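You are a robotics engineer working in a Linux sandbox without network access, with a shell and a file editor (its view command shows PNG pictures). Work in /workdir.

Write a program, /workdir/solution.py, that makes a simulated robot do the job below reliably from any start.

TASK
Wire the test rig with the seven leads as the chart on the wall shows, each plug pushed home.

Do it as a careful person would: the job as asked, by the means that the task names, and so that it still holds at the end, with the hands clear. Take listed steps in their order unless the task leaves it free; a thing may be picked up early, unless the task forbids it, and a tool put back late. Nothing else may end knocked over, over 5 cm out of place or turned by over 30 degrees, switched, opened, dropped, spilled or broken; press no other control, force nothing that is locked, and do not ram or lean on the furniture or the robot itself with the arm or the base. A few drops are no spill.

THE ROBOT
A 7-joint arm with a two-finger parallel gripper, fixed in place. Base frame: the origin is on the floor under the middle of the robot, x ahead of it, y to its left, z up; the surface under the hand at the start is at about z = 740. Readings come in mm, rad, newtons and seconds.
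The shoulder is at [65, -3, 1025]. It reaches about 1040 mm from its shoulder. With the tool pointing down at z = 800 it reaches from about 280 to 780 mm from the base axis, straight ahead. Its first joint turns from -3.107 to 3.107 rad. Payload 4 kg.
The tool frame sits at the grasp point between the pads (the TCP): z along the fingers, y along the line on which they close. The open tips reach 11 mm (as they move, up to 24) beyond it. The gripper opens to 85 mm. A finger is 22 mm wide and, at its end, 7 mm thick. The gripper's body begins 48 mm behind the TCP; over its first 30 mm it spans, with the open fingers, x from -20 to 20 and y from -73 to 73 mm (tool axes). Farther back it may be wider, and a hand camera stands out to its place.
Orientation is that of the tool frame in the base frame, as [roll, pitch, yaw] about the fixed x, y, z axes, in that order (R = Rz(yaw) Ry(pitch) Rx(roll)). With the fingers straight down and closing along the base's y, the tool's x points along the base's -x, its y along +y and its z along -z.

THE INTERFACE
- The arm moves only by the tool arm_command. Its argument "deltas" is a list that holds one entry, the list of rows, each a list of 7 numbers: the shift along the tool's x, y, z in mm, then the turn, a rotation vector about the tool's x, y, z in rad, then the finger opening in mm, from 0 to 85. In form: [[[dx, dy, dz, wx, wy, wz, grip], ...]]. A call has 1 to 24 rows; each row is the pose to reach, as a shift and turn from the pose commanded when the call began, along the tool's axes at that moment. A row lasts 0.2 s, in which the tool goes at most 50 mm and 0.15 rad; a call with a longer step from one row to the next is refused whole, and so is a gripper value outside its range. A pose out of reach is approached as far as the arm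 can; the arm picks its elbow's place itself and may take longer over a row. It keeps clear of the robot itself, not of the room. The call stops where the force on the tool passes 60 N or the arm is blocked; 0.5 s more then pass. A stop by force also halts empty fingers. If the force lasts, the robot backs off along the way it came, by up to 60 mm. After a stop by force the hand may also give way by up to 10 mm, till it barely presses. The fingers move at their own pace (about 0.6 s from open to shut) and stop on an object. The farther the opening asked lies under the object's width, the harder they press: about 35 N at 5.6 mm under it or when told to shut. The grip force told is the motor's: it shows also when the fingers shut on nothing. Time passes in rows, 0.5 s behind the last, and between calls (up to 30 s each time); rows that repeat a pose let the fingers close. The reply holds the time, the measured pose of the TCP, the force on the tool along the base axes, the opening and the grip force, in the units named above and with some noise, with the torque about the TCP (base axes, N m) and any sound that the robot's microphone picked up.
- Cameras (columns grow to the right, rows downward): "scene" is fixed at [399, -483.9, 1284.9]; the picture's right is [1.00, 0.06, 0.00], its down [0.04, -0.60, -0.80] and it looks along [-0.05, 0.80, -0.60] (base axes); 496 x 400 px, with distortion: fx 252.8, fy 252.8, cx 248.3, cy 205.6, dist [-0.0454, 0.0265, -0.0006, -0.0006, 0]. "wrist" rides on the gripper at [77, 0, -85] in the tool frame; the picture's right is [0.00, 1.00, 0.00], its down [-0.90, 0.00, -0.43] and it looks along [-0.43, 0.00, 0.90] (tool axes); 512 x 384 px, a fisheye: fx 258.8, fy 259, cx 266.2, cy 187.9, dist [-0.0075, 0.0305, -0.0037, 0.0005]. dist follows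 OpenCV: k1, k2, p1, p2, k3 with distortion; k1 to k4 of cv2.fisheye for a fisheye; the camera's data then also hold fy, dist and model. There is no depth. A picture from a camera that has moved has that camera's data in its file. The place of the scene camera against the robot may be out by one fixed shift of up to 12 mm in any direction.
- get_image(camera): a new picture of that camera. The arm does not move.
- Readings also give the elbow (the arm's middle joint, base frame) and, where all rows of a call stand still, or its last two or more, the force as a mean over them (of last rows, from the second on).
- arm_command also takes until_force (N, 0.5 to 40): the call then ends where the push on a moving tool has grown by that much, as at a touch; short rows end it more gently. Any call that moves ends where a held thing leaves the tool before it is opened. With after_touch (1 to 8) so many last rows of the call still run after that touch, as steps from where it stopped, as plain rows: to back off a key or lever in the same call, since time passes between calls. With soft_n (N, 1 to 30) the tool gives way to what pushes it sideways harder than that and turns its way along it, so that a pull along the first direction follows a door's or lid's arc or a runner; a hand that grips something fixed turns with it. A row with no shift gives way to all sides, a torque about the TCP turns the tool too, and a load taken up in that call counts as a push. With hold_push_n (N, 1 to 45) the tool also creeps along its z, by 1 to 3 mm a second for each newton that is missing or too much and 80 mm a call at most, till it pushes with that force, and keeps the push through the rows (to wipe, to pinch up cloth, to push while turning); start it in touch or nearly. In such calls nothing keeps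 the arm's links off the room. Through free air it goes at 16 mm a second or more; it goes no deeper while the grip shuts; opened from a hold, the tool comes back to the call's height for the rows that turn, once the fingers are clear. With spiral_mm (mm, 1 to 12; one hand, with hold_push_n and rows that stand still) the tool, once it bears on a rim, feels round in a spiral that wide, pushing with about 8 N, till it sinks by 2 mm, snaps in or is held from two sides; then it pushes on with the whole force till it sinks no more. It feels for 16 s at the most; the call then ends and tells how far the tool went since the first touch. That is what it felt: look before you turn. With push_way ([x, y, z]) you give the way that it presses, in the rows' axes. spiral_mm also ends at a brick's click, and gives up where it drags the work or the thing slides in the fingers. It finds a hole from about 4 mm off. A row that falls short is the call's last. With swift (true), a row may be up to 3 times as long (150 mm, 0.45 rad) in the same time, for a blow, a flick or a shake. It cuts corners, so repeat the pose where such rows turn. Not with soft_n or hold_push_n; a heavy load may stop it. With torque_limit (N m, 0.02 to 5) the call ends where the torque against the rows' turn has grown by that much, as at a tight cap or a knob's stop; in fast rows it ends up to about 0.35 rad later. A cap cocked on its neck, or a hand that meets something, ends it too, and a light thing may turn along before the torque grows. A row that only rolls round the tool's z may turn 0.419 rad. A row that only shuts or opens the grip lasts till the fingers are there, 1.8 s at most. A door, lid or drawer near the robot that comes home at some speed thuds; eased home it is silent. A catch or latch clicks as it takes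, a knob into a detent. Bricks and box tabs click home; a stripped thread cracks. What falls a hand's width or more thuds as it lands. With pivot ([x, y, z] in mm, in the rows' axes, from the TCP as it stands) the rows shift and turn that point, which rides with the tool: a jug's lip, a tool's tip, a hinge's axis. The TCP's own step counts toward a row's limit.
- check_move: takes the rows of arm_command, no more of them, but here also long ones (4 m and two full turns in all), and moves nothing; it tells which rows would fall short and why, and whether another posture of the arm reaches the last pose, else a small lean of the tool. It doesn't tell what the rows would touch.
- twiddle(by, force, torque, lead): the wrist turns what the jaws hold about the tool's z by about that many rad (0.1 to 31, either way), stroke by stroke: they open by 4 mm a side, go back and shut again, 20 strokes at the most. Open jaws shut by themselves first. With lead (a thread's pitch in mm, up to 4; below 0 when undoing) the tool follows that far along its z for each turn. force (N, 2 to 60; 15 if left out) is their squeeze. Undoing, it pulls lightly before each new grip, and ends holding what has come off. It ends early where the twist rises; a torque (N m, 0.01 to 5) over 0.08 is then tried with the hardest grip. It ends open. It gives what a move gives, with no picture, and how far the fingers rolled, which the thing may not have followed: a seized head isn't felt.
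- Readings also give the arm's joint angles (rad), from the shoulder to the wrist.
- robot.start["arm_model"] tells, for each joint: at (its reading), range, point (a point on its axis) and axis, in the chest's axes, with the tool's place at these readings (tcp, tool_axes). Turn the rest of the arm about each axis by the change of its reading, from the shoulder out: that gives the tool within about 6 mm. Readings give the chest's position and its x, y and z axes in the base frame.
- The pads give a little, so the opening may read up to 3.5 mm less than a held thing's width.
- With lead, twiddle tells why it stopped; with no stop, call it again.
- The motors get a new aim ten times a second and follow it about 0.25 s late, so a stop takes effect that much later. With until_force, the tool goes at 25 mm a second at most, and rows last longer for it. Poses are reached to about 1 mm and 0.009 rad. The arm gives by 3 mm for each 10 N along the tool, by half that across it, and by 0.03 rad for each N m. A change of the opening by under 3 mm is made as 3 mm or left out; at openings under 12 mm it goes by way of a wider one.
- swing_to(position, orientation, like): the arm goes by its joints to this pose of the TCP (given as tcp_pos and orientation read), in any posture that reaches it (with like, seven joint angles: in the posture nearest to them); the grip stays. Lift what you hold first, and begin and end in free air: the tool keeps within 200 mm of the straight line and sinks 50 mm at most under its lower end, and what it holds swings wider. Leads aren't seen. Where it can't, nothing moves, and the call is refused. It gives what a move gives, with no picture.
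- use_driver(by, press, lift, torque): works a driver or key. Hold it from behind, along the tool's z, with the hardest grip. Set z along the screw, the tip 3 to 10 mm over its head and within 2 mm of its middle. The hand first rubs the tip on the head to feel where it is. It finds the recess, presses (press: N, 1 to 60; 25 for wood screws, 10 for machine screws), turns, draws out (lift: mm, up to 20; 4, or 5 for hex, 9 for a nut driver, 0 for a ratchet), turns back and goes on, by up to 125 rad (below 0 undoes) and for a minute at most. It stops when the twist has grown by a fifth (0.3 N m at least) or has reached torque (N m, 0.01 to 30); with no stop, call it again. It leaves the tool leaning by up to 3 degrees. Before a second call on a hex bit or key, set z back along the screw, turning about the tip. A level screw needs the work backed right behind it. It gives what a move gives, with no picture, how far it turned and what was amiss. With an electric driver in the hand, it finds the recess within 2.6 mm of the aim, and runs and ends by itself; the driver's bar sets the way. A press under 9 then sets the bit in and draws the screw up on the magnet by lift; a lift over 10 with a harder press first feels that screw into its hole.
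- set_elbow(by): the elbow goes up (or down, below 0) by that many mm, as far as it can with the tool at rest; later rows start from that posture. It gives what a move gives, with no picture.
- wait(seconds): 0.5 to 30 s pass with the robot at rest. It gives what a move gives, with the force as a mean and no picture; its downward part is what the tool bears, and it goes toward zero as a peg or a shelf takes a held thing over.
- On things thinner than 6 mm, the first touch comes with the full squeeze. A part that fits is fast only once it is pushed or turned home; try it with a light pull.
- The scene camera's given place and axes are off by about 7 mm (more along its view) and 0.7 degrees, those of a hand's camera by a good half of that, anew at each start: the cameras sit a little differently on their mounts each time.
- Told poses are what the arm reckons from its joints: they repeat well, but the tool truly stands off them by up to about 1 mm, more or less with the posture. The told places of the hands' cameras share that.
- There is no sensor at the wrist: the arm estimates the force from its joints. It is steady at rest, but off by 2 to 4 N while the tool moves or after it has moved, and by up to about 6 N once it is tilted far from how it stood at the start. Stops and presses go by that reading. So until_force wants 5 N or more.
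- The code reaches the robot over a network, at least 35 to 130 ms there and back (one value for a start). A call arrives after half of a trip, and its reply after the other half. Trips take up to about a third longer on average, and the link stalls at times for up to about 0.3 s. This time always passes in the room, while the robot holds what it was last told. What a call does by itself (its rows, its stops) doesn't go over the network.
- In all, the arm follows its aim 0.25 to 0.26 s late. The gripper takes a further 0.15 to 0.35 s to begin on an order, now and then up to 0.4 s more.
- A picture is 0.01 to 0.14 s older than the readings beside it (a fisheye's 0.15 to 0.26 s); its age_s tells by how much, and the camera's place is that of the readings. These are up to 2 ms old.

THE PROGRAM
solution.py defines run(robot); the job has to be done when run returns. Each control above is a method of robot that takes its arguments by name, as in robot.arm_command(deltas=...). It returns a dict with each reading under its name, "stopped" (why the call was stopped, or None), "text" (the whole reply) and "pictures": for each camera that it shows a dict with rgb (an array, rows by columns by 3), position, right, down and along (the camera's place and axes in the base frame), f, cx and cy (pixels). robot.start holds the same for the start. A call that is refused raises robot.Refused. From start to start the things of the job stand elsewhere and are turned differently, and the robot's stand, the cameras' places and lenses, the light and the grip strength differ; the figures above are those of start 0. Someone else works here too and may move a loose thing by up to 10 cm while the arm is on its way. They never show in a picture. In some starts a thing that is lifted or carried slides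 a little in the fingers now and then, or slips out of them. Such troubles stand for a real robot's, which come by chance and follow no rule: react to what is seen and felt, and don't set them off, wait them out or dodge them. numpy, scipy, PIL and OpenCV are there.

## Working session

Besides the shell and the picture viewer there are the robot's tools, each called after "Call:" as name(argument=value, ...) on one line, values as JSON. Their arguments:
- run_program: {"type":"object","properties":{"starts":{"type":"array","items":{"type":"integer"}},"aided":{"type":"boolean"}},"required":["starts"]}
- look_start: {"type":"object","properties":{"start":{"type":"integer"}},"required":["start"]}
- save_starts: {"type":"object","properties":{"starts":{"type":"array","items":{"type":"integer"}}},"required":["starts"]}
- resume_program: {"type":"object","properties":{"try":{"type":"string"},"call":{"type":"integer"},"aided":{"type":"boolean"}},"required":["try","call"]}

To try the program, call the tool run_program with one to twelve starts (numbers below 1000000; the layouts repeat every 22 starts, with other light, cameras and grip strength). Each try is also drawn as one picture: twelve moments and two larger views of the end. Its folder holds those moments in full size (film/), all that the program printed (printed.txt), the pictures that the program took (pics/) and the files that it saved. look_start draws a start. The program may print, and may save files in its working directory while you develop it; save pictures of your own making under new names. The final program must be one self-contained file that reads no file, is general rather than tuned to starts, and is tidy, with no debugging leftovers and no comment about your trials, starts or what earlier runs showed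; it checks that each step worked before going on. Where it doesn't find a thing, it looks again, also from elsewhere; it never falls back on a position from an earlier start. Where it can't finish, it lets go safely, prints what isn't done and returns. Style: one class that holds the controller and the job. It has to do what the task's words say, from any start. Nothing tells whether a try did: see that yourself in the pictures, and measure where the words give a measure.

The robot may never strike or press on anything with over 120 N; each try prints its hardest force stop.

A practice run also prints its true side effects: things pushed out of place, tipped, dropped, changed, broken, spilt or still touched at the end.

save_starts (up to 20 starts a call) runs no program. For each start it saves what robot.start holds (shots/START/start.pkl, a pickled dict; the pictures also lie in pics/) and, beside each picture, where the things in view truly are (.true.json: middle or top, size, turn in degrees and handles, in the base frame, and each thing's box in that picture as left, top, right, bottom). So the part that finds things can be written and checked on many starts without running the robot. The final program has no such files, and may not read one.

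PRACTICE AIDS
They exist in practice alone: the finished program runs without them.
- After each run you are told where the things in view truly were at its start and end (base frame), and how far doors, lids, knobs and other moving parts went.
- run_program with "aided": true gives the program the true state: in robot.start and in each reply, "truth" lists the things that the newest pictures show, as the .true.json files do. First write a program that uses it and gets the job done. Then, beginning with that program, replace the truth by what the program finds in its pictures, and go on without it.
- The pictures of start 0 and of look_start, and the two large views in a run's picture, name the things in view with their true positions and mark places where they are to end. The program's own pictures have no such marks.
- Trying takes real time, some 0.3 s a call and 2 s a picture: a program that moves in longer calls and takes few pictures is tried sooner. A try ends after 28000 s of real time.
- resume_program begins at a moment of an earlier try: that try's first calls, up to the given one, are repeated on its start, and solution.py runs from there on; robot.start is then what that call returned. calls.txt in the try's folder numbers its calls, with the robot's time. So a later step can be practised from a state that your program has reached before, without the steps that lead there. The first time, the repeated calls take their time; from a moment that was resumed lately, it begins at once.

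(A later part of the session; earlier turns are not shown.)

View /workdir/v/a.png

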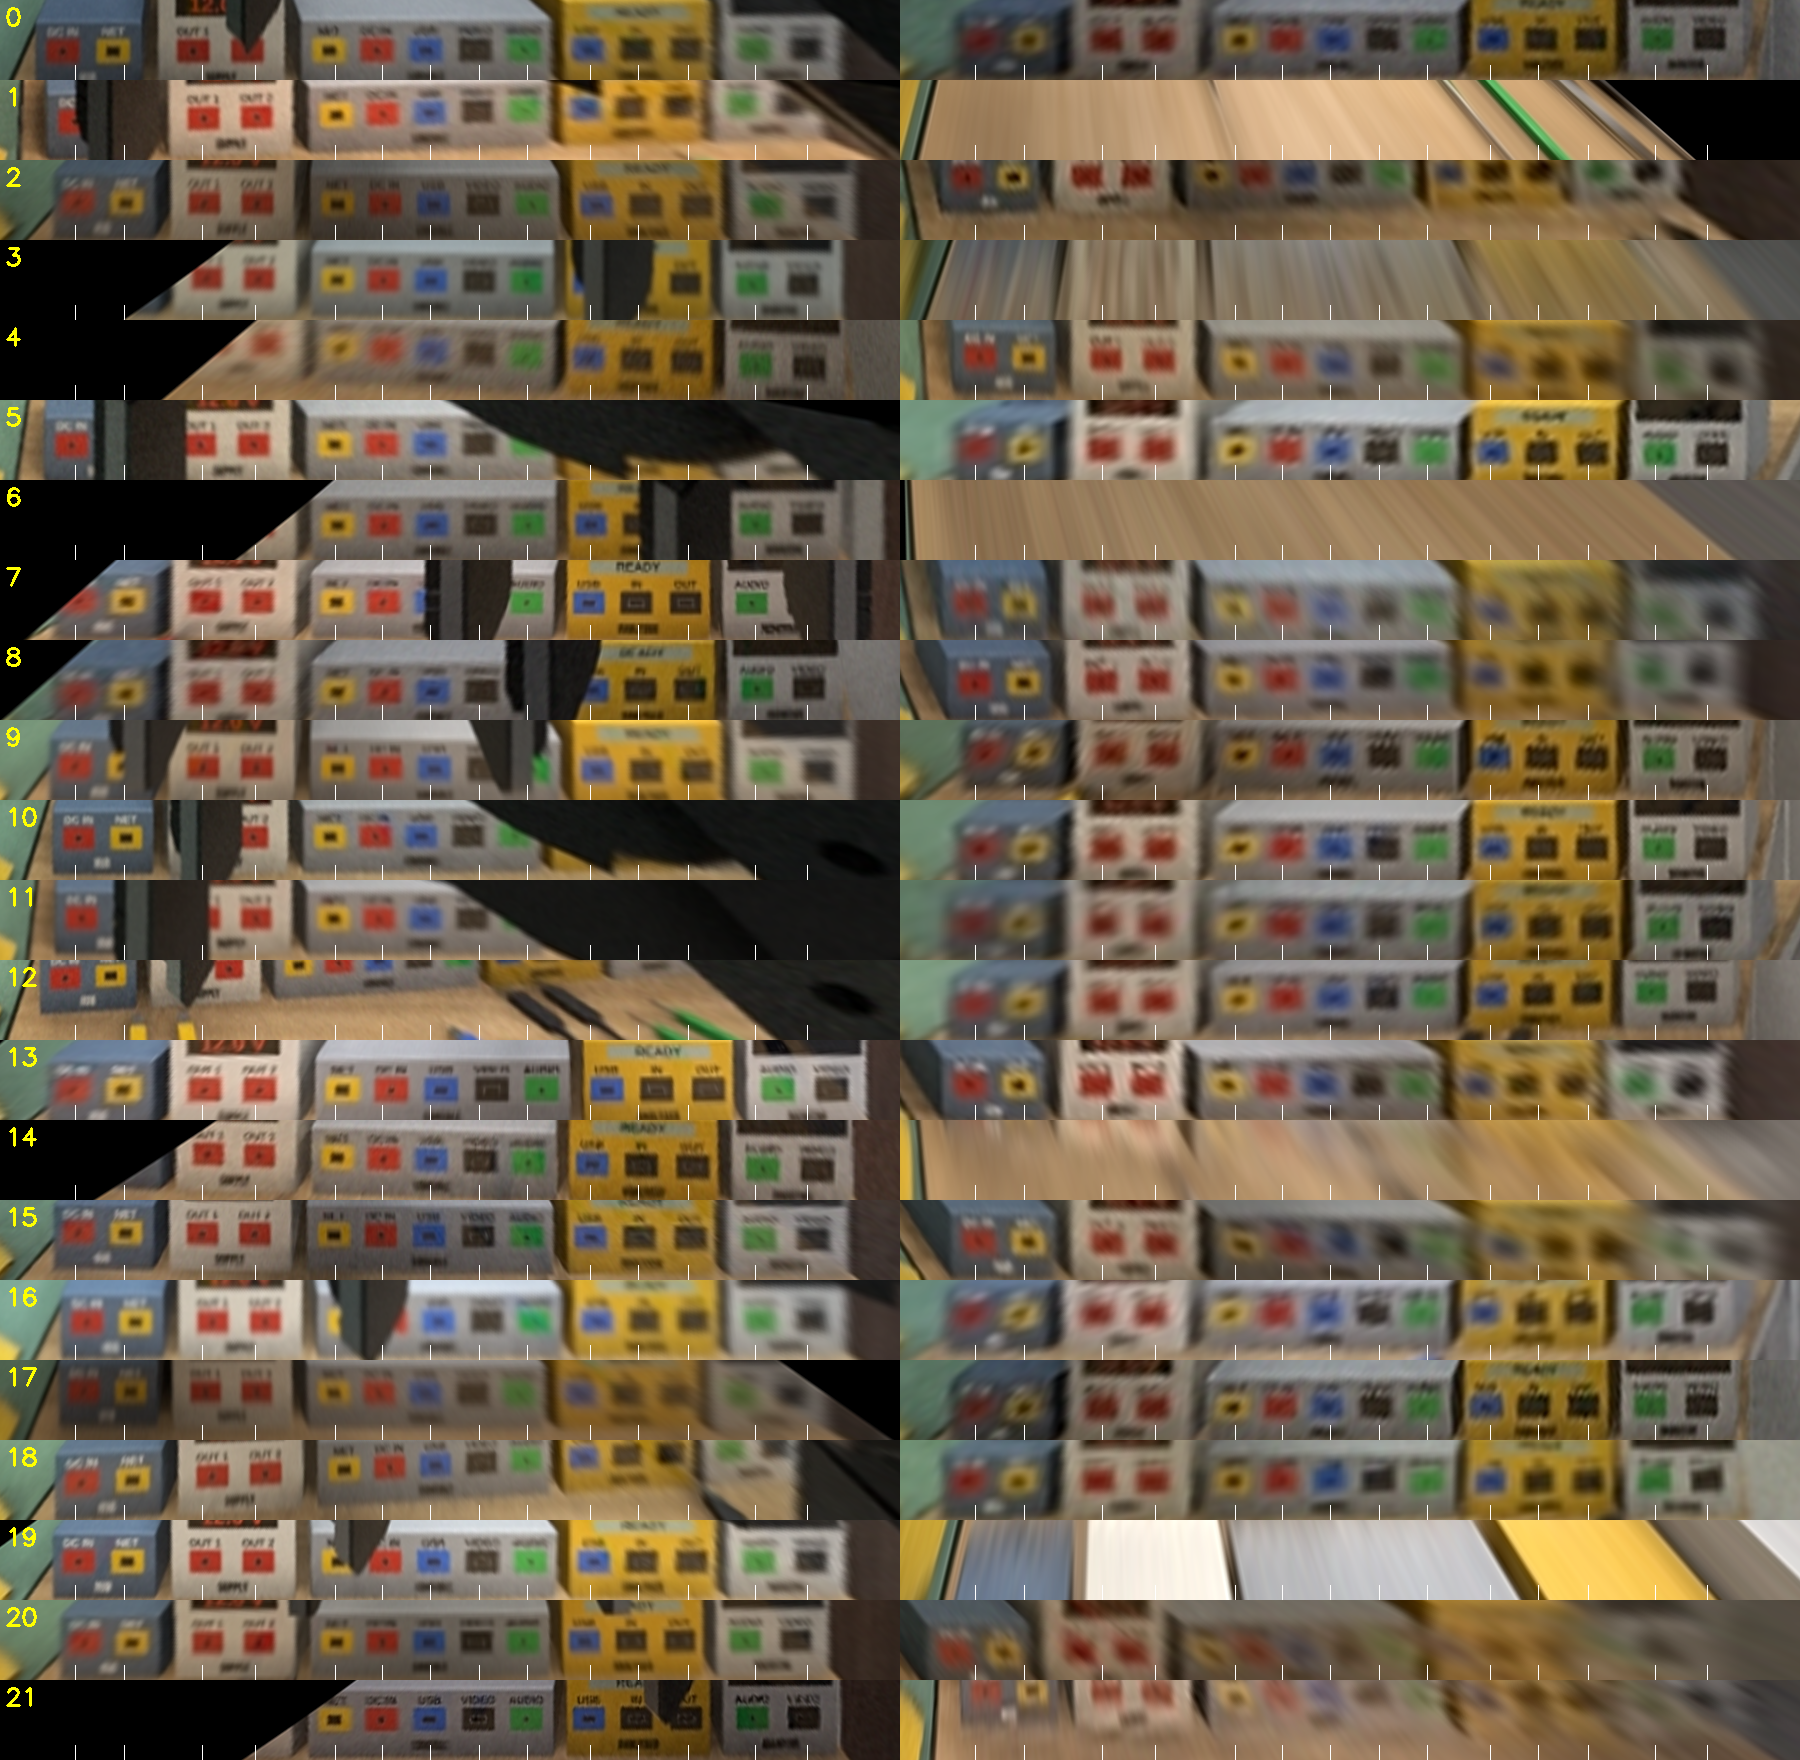

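```bash
cd /workdir && ls && cat kin.py dev.py geo.py mont.py && cat solution.py
```

```text
__pycache__
cal2.pkl
dev.py
geo.py
init.pkl
kin.py
mont.py
pics
runs
shots
solution.py
start0
t1.py
t2.py
t3.py
t4.py
t5.py
t6.py
v
import numpy as np, pickle
from scipy.spatial.transform import Rotation as Rot
UP=np.array([0,0,1.])
def hand(psi,tilt):
    f=np.array([np.cos(psi),np.sin(psi),0]); 
    z=np.sin(tilt)*f-np.cos(tilt)*UP; x=np.cos(tilt)*f+np.sin(tilt)*UP
    return np.column_stack([x,np.cross(z,x),z])
def handA(psi,tilt):
    return hand(psi,tilt)@np.diag([-1,-1,1.])
S=pickle.load(open('/workdir/shots/0/start.pkl','rb'))
M=S['arm_model']; CH=np.array(S['chest position'])
AT=np.array(M['at']); PT=np.array(M['point'])+CH; AX=np.array(M['axis']); AX/=np.linalg.norm(AX,axis=1)[:,None]
RNG=np.array(M['range']); T0=np.array(M['tcp'])+CH; R0=np.array(M['tool_axes']).T
def fk(q):
    R=np.eye(3); t=np.zeros(3); ps=[]; ax=[]
    for i in range(7):
        ps.append(R@PT[i]+t); ax.append(R@AX[i])
        Ri=Rot.from_rotvec(AX[i]*(q[i]-AT[i])).as_matrix()
        t=R@(PT[i]-Ri@PT[i])+t; R=R@Ri
    return R@T0+t,R@R0,np.array(ps),np.array(ax)
if __name__=='__main__':
    p,R,ps,ax=fk(np.zeros(7)); print(p.round(1),R.round(2),ps.round(1),ax.round(3),sep='\n')
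    p,R,ps,ax=fk([0.089, 0.675, 0.122, 2.41, 0.087, -0.73, -0.112]); print(p,Rot.from_matrix(R).as_euler('xyz'),ps.round())
    p,R,ps,ax=fk([0,0.5,0,2.5307,0,0,0]); print(np.linalg.norm(ps[5]-ps[1]))
import numpy as np, time, pickle, os, sys
from scipy.spatial.transform import Rotation as Rot
from kin import hand,handA,UP
class C:
    def __init__(s,robot):
        s.r=robot; s.last=robot.start
        s.p=np.array(s.last['tcp_pos']); s.R=Rot.from_euler('xyz',s.last['orientation']).as_matrix(); s.g=85
        s.log=[]
    def show(s,tag):
        r=s.last
        print(tag,'t',r['time'],r['tcp_pos'],r['orientation'],'F',r['contact_force'],'T',r['torque'],'w',r['width'],r['finger_force'],'q',r['joint angles'],r['stopped'],[l for l in r['text'].split('\n') if l.split(':')[0] not in ('time','tcp_pos','orientation','contact_force','torque','width','finger_force','joint angles','elbow','chest position','chest axes',"joints allow a turn about the tool's z of")])
    def go(s,p,R,g=None,step=45,hold=0,**kw):
        if g is not None: s.g=g
        d=s.R.T@(np.array(p)-s.p); w=Rot.from_matrix(s.R.T@R).as_rotvec()
        n=int(max(1,np.ceil(np.linalg.norm(d)/step),np.ceil(np.linalg.norm(w)/0.14)))
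        rows=[[*(d*k/n),*(w*k/n),s.g] for k in range(1,n+1)]
        rows+=[rows[-1]]*hold
        s.last=s.r.arm_command(deltas=[[list(map(float,r)) for r in rows]],**kw)
        s.show('go')
        s.p=np.array(p,float); s.R=R
    def sync(s):
        s.p=np.array(s.last['tcp_pos']); s.R=Rot.from_euler('xyz',s.last['orientation']).as_matrix()
    def swing(s,p,R,like=None):
        kw={} if like is None else dict(like=like)
        s.last=s.r.swing_to(position=list(map(float,p)),orientation=list(map(float,Rot.from_matrix(R).as_euler('xyz'))),**kw)
        s.show('swing'); s.p=np.array(p,float); s.R=R
    def pic(s,cam='wrist'):
        r=s.r.get_image(camera=cam)
        s.log.append(dict(r['pictures'][cam],cam=cam,tcp=s.last['tcp_pos'],ori=s.last['orientation'],width=s.last['width']))
    def save(s): pickle.dump(s.log,open('log.pkl','wb'))
import numpy as np, cv2, pickle, json, glob
from scipy.spatial.transform import Rotation as Rot
class View:
    def __init__(s,p,cal=None):
        s.rgb=p['rgb']; s.c0=np.array(p['position'],float)
        R=np.column_stack([p['right'],p['down'],p['along']]).astype(float)
        u,_,vt=np.linalg.svd(R); s.R0=u@vt
        s.fx,s.fy,s.cx,s.cy=p['f'],p['fy'],p['cx'],p['cy']; s.k=np.array(p['dist'],float); s.fish=p['model']=='fisheye'
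        s.set(np.zeros(6) if cal is None else cal); s.p=p
    def set(s,cal):
        s.c=s.c0+s.R0@cal[:3]; s.R=s.R0@Rot.from_rotvec(cal[3:6]).as_matrix()
    def pc(s,q):
        x,y,z=q[...,0],q[...,1],q[...,2]
        if s.fish:
            r=np.hypot(x,y)+1e-9; t=np.arctan2(r,z); t2=t*t; k=s.k
            g=t*(1+t2*(k[0]+t2*(k[1]+t2*(k[2]+t2*k[3]))))/r
            return np.stack([s.cx+s.fx*x*g,s.cy+s.fy*y*g],-1)
        z=np.maximum(z,1e-3); x=x/z;y=y/z; r2=x*x+y*y; k1,k2,p1,p2,k3=s.k
        g=1+r2*(k1+r2*(k2+r2*k3))
        return np.stack([s.cx+s.fx*(x*g+2*p1*x*y+p2*(r2+2*x*x)),s.cy+s.fy*(y*g+p1*(r2+2*y*y)+2*p2*x*y)],-1)
    def proj(s,P): return s.pc((np.asarray(P,float)-s.c)@s.R)
    def rayc(s,uv):
        uv=np.asarray(uv,float); x=(uv[...,0]-s.cx)/s.fx; y=(uv[...,1]-s.cy)/s.fy; d=np.hypot(x,y)+1e-12; t=d.copy(); k=s.k
        for _ in range(8):
            t2=t*t; t=d/(1+t2*(k[0]+t2*(k[1]+t2*(k[2]+t2*k[3]))))
        return np.stack([np.sin(t)*x/d,np.sin(t)*y/d,np.cos(t)],-1)
    def ray(s,uv): return s.rayc(uv)@s.R.T
    def sample(s,P,img=None):
        uv=s.proj(P).astype(np.float32)
        return cv2.remap(s.rgb if img is None else img,uv[...,0],uv[...,1],cv2.INTER_CUBIC)
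def load(run,cam='wrist'):
    out=[]
    for f in sorted(glob.glob(f'{run}/pics/*_{cam}.png')):
        p=json.load(open(f[:-4]+'.json')); p['rgb']=cv2.imread(f)[...,::-1].copy(); p['name']=f; out.append(p)
    return out
import sys,cv2,numpy as np,os
# usage: mont.py out cols scale files...
def mont(out,cols,scale,files,crop=None):
    ims=[]
    for f in files:
        a=cv2.imread(f) if isinstance(f,str) else f
        if crop: a=a[crop[1]:crop[3],crop[0]:crop[2]]
        a=cv2.resize(a,None,fx=scale,fy=scale,interpolation=cv2.INTER_CUBIC)
        if isinstance(f,str): cv2.putText(a,os.path.basename(f)[:-4],(5,18),0,0.6,(0,255,255),1)
        ims.append(a)
    H=max(i.shape[0] for i in ims); W=max(i.shape[1] for i in ims)
    rows=(len(ims)+cols-1)//cols
    o=np.zeros((rows*H,cols*W,3),np.uint8)
    for k,a in enumerate(ims): o[k//cols*H:k//cols*H+a.shape[0],k%cols*W:k%cols*W+a.shape[1]]=a
    cv2.imwrite(out,o)
if __name__=='__main__':
    mont(sys.argv[1],int(sys.argv[2]),float(sys.argv[3]),sys.argv[4:])
import sys; sys.path.insert(0,'/workdir')
from dev import *
rad=np.radians
cal,S=pickle.load(open('/workdir/cal2.pkl','rb'))
def fw(a): return np.array([np.cos(a),np.sin(a),0])
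def run(robot):
    c=C(robot)
    c.swing([450,0,1000],hand(0,0),[0,0.3,0,1.6,0,1.2,0])
    c.go([450,0,850],hand(0,0))
    th=rad(25)
    for (x,y,a,front,w,h,tip,k) in [(478,306.5,2,16,13,13,9,0),(474,-54,-16,16.5,18,12,8.5,6),(423,162.5,-20,14,16,14,12,1),(502,-157,-25,16,21,12,8.5,7)]:
        print('=====',k)
        a=rad(a); R=hand(a,th); f=fw(a)
        F=np.array([x,y,740+h/2])+front*f   # body front centre
        corner=F-6*f; corner[2]=741+22*np.sin(th)
        p=corner-R@np.array([11,0,24.])
        c.go(p+[0,0,50],R,w+14,hold=3); c.pic()
        c.go(p,R,step=25,hold=2); c.pic()
        c.go(p,R,0,hold=3); c.pic()
        Ft=R.T@(F-np.array(c.last['tcp_pos']))
        c.go(p+[0,0,45],R,step=25,hold=2); c.pic()
        R=hand(0,th); f=fw(0)
        home=S[k]-R@Ft
        print('home',home)
        c.go(home-f*(tip+25)+[0,0,8],R,step=25,hold=2); c.pic()
        c.go(home-f*(tip+4),R,step=25,hold=3); c.pic()
        for d in [-tip+1,-tip+3,-tip+5,-2,0,2,4,6,8]:
            c.go(home+f*d,R,step=2,hold=2)
            if c.last['stopped']: c.sync(); break
        c.pic()
        c.go(home,R,hold=2)
        c.go(home,R,w+12,hold=3); c.pic()
        c.go(home-R[:,2]*50,R,hold=2); c.pic()
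        c.go(home-f*90+[0,0,60],hand(0,rad(35)),hold=2); c.pic()
    c.pic('scene')
    c.save()
```

```bash
cd /workdir && cat t2.py t6.py && ls runs/* | head -120
```

```text
from geo import *
from scipy.optimize import least_squares
from scipy import ndimage as ndi
L5=load('runs/005_start2'); L4=load('runs/004_start2')
L=L5[8:-2]+L4[1:]
V=[View(p) for p in L]
m=np.median([p['rgb'].max(2) for p in L],0)<70
m=cv2.dilate(m.astype(np.uint8),np.ones((7,7)))>0
ys=np.array([303,252,173,119,36,-14,-63,-112,-161,-225,-275,-324,-385,-440.])
S=np.stack([ys*0+595,ys,ys*0+771],1); W,H=34.,25.
x=pickle.load(open("init.pkl","rb")); cal=x[:6]; S=np.stack([ys*0+x[6],x[8:],ys*0+x[7]],1); W,H=31,23
def measure(v,c,rng):
    st=0.25
    u=np.arange(-W/2-rng-3,W/2+rng+3.01,st); w=np.arange(-H/2-rng-3,H/2+rng+3.01,st)
    uu,ww=np.meshgrid(u,w)
    P=c+np.stack([uu*0,uu,ww],-1)
    d=c-v.c
    if d[0]/np.linalg.norm(d)<0.42: return
    uv=v.proj(c+np.array([[0,a*(W/2+2),b*(H/2+2)] for a in(-1,0,1) for b in(-1,0,1)]))
    if (uv<4).any() or (uv>[507,379]).any() or m[uv[:,1].astype(int),uv[:,0].astype(int)].any(): return
    a=v.sample(P,v.rgb.astype(np.float32)); a=cv2.GaussianBlur(a,(0,0),2)
    gx=np.gradient(a,axis=1); gy=np.gradient(a,axis=0)
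    gx=np.linalg.norm(ndi.uniform_filter1d(gx,int((H-6)/st),axis=0),axis=2); gy=np.linalg.norm(ndi.uniform_filter1d(gy,int((W-6)/st),axis=1),axis=2)
    o=np.arange(-rng,rng+.01,st); oi=np.round((o-u[0])/st).astype(int); oj=np.round((o-w[0])/st).astype(int)
    hw,hh=int(round(W/2/st)),int(round(H/2/st))
    sc=np.sqrt(gx[np.ix_(oj,oi-hw)])+np.sqrt(gx[np.ix_(oj,oi+hw)])+np.sqrt(gy[np.ix_(oj-hh,oi)])+np.sqrt(gy[np.ix_(oj+hh,oi)])
    j,i=np.unravel_index(sc.argmax(),sc.shape); j=oj[j]; i=oi[i]
    def pk(g,k,ax):
        k=k-6+np.argmax(g[k-6:k+7]); 
        return ax[k]+st*np.clip(0.5*(g[k-1]-g[k+1])/(g[k-1]-2*g[k]+g[k+1]-1e-9),-1,1)
    e=[pk(gx[j],i-hw,u),pk(gx[j],i+hw,u),pk(gy[:,i],j-hh,w),pk(gy[:,i],j+hh,w)]
    pts=[c+[0,e[a],e[b]] for a in(0,1) for b in (2,3)]
    return v.proj(np.array(pts))
for it,rng in enumerate([3,2,2,2]):
    obs=[]
    for i,v in enumerate(V):
        v.set(cal)
        for k in range(14):
            uv=measure(v,S[k],rng)
            if uv is not None: obs.append((i,k,uv))
    def res(x):
        s=x[8:50].reshape(14,3); cs=np.array([[0,a*x[6]/2,b*x[7]/2] for a in(-1,1) for b in(-1,1)])
        dv=x[50:].reshape(-1,3)
        for v,d in zip(V,dv): v.set(x[:6]); v.c=v.c+d
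        return np.concatenate([(V[i].proj(s[k]+cs)-uv).ravel() for i,k,uv in obs]+[x[50:]*(0.5 if it>2 else 5)])
    r=least_squares(res,np.r_[cal,W,H,S.ravel(),np.zeros(3*len(V))],loss='soft_l1',f_scale=0.4,x_scale='jac',max_nfev=30)
    cal=r.x[:6]; W,H=r.x[6:8]; S=r.x[8:50].reshape(14,3)
    print(len(obs),np.median(abs(r.fun)),cal[:3].round(2),np.degrees(cal[3:]).round(2),W,H)
print(S.round(2)); print(np.diff(S[:,1]).round(2)); print(r.x[50:].reshape(-1,3).round(2))
pickle.dump((cal,S),open('cal2.pkl','wb'))
ims=[]
for i in (0,3,5,10,14,18,22):
    y,z=np.meshgrid(np.arange(380,-480,-0.5),np.arange(900 if i in (5,10,14) else 810,735,-0.5))
    V[i].set(cal)
    a=V[i].sample(np.stack([y*0+S[:,0].mean(),y,z],-1))[...,::-1].copy()
    for k in range(0,1720,100): cv2.putText(a,str(380-k//2),(k,a.shape[0]-5),0,0.4,(0,255,255),1); a[-10:,k]=255
    for k in range(10,a.shape[0],40): a[-k,::8]=255
    ims.append(a)
cv2.imwrite('v/a.png',np.vstack(ims))
from geo import *
import time
OFF=np.cumsum([0,49,78,53,80,47,48,49,48,63,48,50,67,52.]); OFF=OFF.mean()-OFF
KIND='ryrryrbkgbkkgk'
def classes(rgb):
    lg=np.log(cv2.GaussianBlur(rgb.astype(np.float32),(0,0),0.8)+8); a=lg[...,0]-lg[...,1]; b=lg[...,1]-lg[...,2]
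    r=lambda x:np.clip(x/0.2,0,1)
    return np.stack([r(a-0.32),r(b-0.45)*r(a+0.15),r(-b-0.08)*r(-a+0.05),r(-a-0.08)*r(b-0.1)],-1)
def coarse(views):
    st=5.; g=np.arange(-1000,1000,st); x,y=np.meshgrid(g,g,indexing='ij')
    P=np.stack([x,y,x*0+780],-1)
    M=0
    for v in views:
        m=v.sample(P,classes(v.rgb)); m[((P-v.c)@v.R)[...,2]<100]=0
        M=M+np.clip(m,0,1)/len(views)
    M=cv2.GaussianBlur(M,(0,0),1.2)
    best=[]
    for yaw in np.radians(np.arange(-180,180,1.5)):
        f=np.array([np.cos(yaw),np.sin(yaw)]); l=np.array([-f[1],f[0]])
        u,w=np.meshgrid(np.arange(400,850,st),np.arange(-850,850,st),indexing='ij')
        q=((u[...,None]*f+w[...,None]*l+1000)/st).astype(np.float32)
        m=cv2.remap(M,q[...,1],q[...,0],cv2.INTER_LINEAR)
        m=np.clip(m-np.maximum(np.roll(m,5,1),np.roll(m,-5,1)),0,None)
        m=np.sqrt(m+0.02)-np.sqrt(0.02)
        sc=sum(np.roll(m[...,'rybg'.index(k)],-int(round(o/st)),1) for k,o in zip(KIND,OFF) if k!='k')
        i,j=np.unravel_index(sc.argmax(),sc.shape); best.append((sc[i,j],np.degrees(yaw),u[i,j],w[i,j]))
    best=np.array(best); b=best[best[:,0].argmax()]
    return b,best[abs(best[:,1]-b[1])>8,0].max()
if __name__=='__main__':
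  ims=[]
  for s in range(28):
    st=pickle.load(open(f'shots/{s}/start.pkl','rb')); V=[View(st['pictures'][c]) for c in ('wrist','scene')]
    t=time.time(); b,sec=coarse(V); print(s,b.round(2),round(sec,2),'wrist only',*[np.round(x,2) for x in coarse(V[:1])],round(time.time()-t,1))
    yaw=np.radians(b[1]); f=np.array([np.cos(yaw),np.sin(yaw),0]); l=np.array([-f[1],f[0],0])
    w,z=np.meshgrid(np.arange(450,-450,-1.),np.arange(820,740,-1.)); P=b[2]*f+(b[3]+w)[...,None]*l+z[...,None]*np.array([0,0,1])
    im=np.hstack([v.sample(P)[...,::-1] for v in V]).copy()
    for o in OFF: im[-15:,int(450-o)]=255; im[-15:,900+int(450-o)]=255
    cv2.putText(im,str(s),(5,25),0,0.8,(0,255,255),2); ims.append(im)
  cv2.imwrite('v/a.png',np.vstack(ims[:22]))
runs/003_start2:
calls.txt
film
film.png
log.pkl
pics
printed.txt
solution.py

runs/004_start2:
calls.txt
film
film.png
log.pkl
pics
printed.txt
solution.py

runs/005_start2:
calls.txt
film
film.png
log.pkl
pics
printed.txt
solution.py

runs/006_start2:
calls.txt
film
film.png
log.pkl
pics
printed.txt
solution.py

runs/007_start2:
calls.txt
film
film.png
log.pkl
pics
printed.txt
solution.py
```

```bash
cd /workdir && ls runs/005_start2/pics | head -80 && ls runs/007_start2/pics | wc -l && python3 mont.py v/a.png 4 0.9 $(ls runs/005_start2/pics/*wrist.png | head -16)
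```

```text
000_scene.json
000_scene.png
000_wrist.json
000_wrist.png
004_wrist.json
004_wrist.png
006_wrist.json
006_wrist.png
009_wrist.json
009_wrist.png
011_wrist.json
011_wrist.png
013_wrist.json
013_wrist.png
016_wrist.json
016_wrist.png
018_wrist.json
018_wrist.png
020_wrist.json
020_wrist.png
023_wrist.json
023_wrist.png
025_wrist.json
025_wrist.png
027_wrist.json
027_wrist.png
030_wrist.json
030_wrist.png
032_wrist.json
032_wrist.png
035_wrist.json
035_wrist.png
037_wrist.json
037_wrist.png
039_wrist.json
039_wrist.png
042_wrist.json
042_wrist.png
044_wrist.json
044_wrist.png
046_wrist.json
046_wrist.png
049_wrist.json
049_wrist.png
051_wrist.json
051_wrist.png
053_wrist.json
053_wrist.png
056_wrist.json
056_wrist.png
058_wrist.json
058_wrist.png
061_wrist.json
061_wrist.png
063_wrist.json
063_wrist.png
86
```

View /workdir/v/a.png

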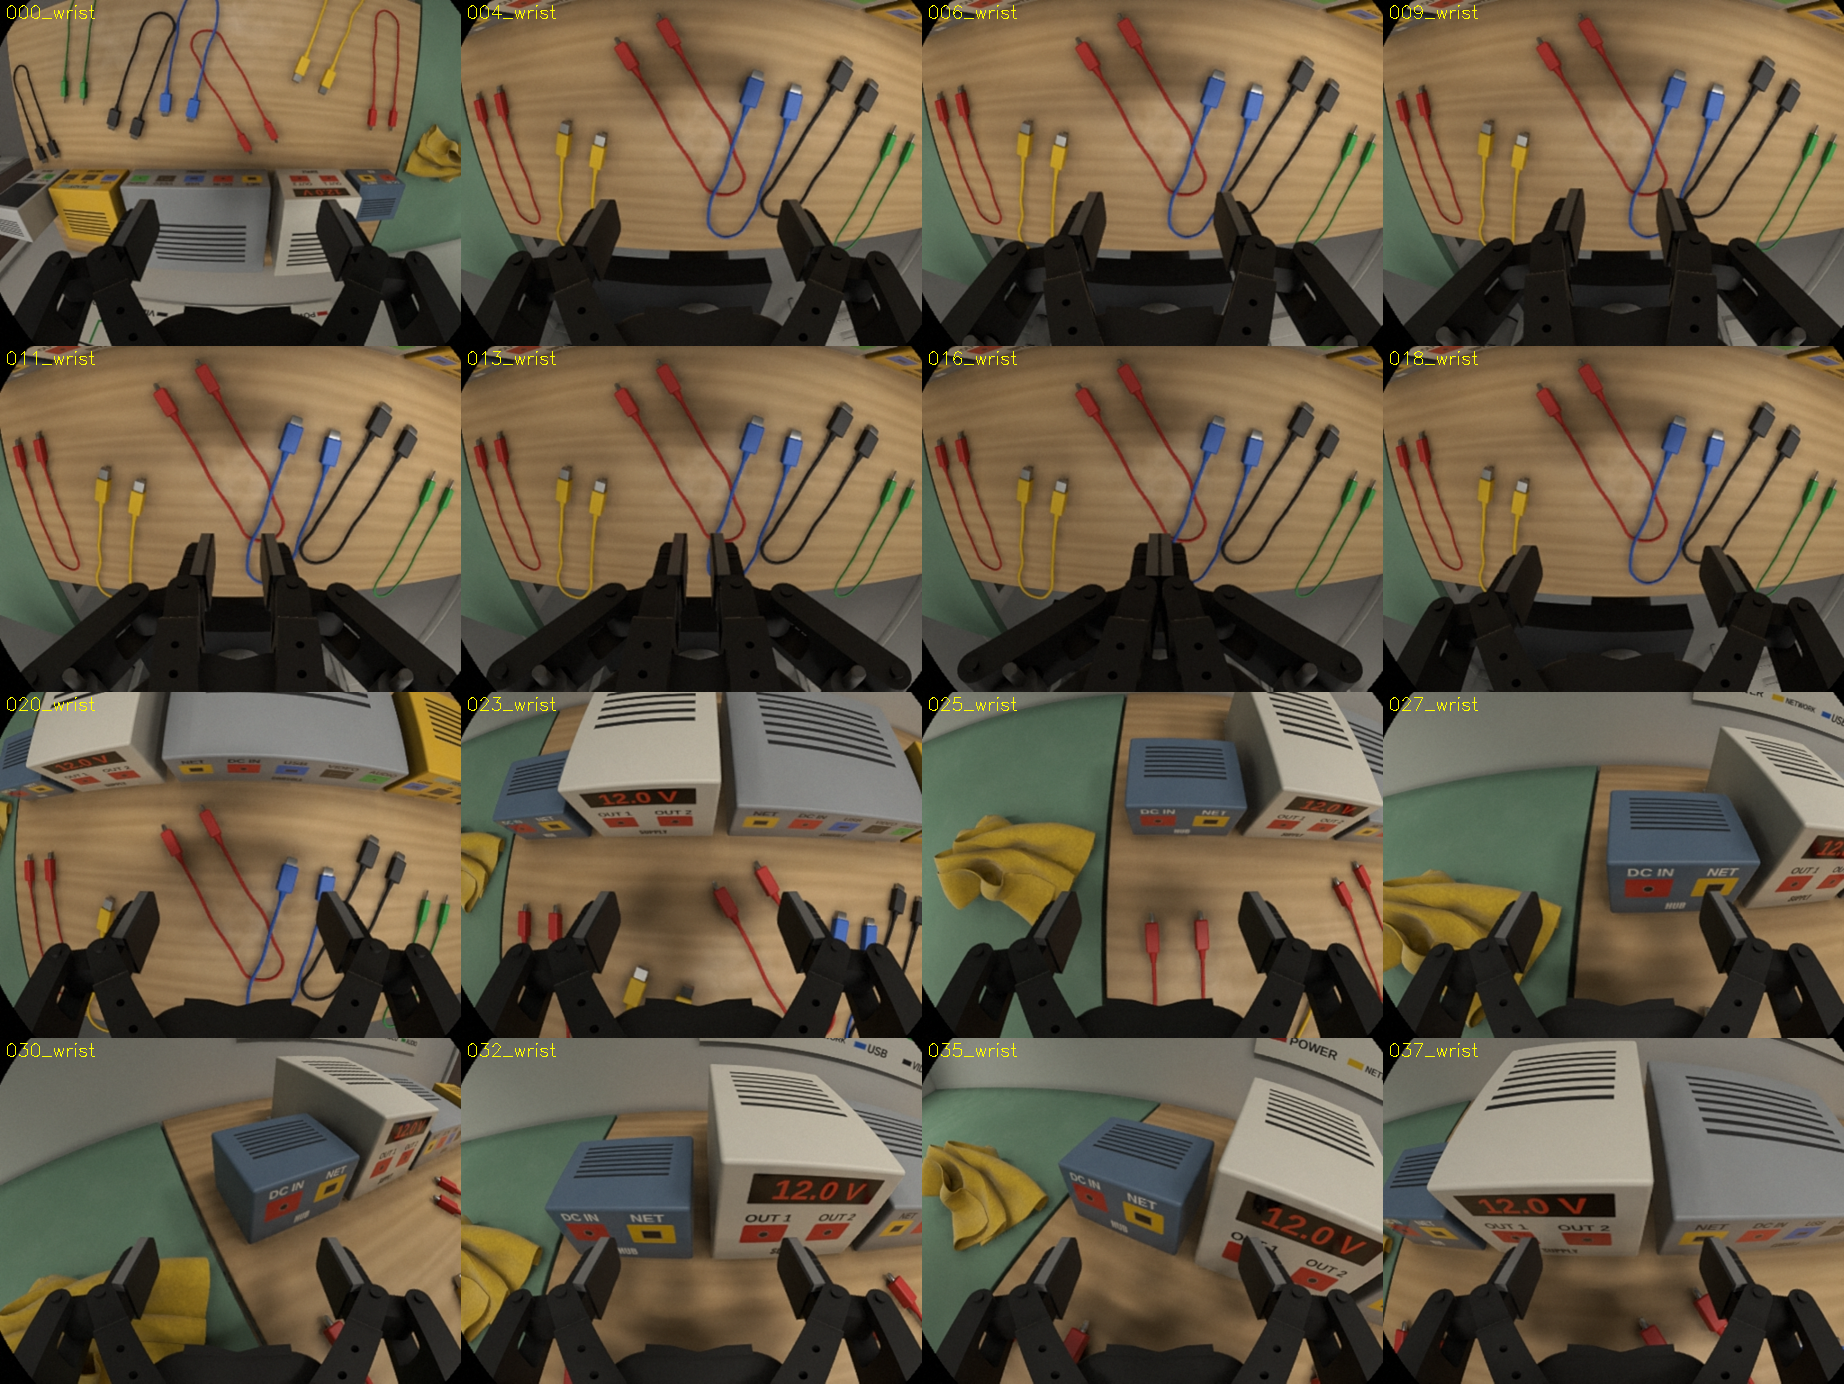

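```bash
cd /workdir && python3 mont.py v/a.png 4 0.9 $(ls runs/005_start2/pics/*wrist.png | tail -n +17) && python3 mont.py v/b.png 5 0.75 $(ls runs/007_start2/pics/*wrist.png | tail -n +2 | head -20) && cat runs/005_start2/solution.py
```

```text
import sys; sys.path.insert(0,'/workdir')
from dev import *
def run(robot):
    c=C(robot)
    rad=np.radians
    c.swing([450,0,1000],hand(0,0),[0,0.3,0,1.6,0,1.2,0])
    for g in [85,60,40,25,12,0,85]:
        c.go([430,0,900],hand(0,0),g,hold=4); c.pic()
    def view(cam,psi,tilt):
        R=hand(rad(psi),rad(tilt)); p=np.array(cam)-R@np.array([77,0,-85.])
        c.go(p,R,hold=2); c.pic()
    view([500,0,1000],0,25)
    for y in [100,300]: view([500,y,980],0,40)
    view([500,320,920],0,65)
    view([500,380,920],-25,65)
    view([500,220,920],0,65)
    view([500,200,920],25,65)
    view([530,100,930],0,55)
    view([530,0,930],0,55)
    view([530,-100,930],0,55)
    view([500,-200,920],0,65)
    view([500,-200,920],-25,65)
    view([500,-300,920],0,65)
    view([500,-300,920],25,65)
    view([480,-400,920],0,65)
    view([480,-400,1000],0,40)
    view([480,-200,1000],0,40)
    view([500,-100,1100],0,70)
    view([500,-100,1100],0,100)
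    c.save()
```

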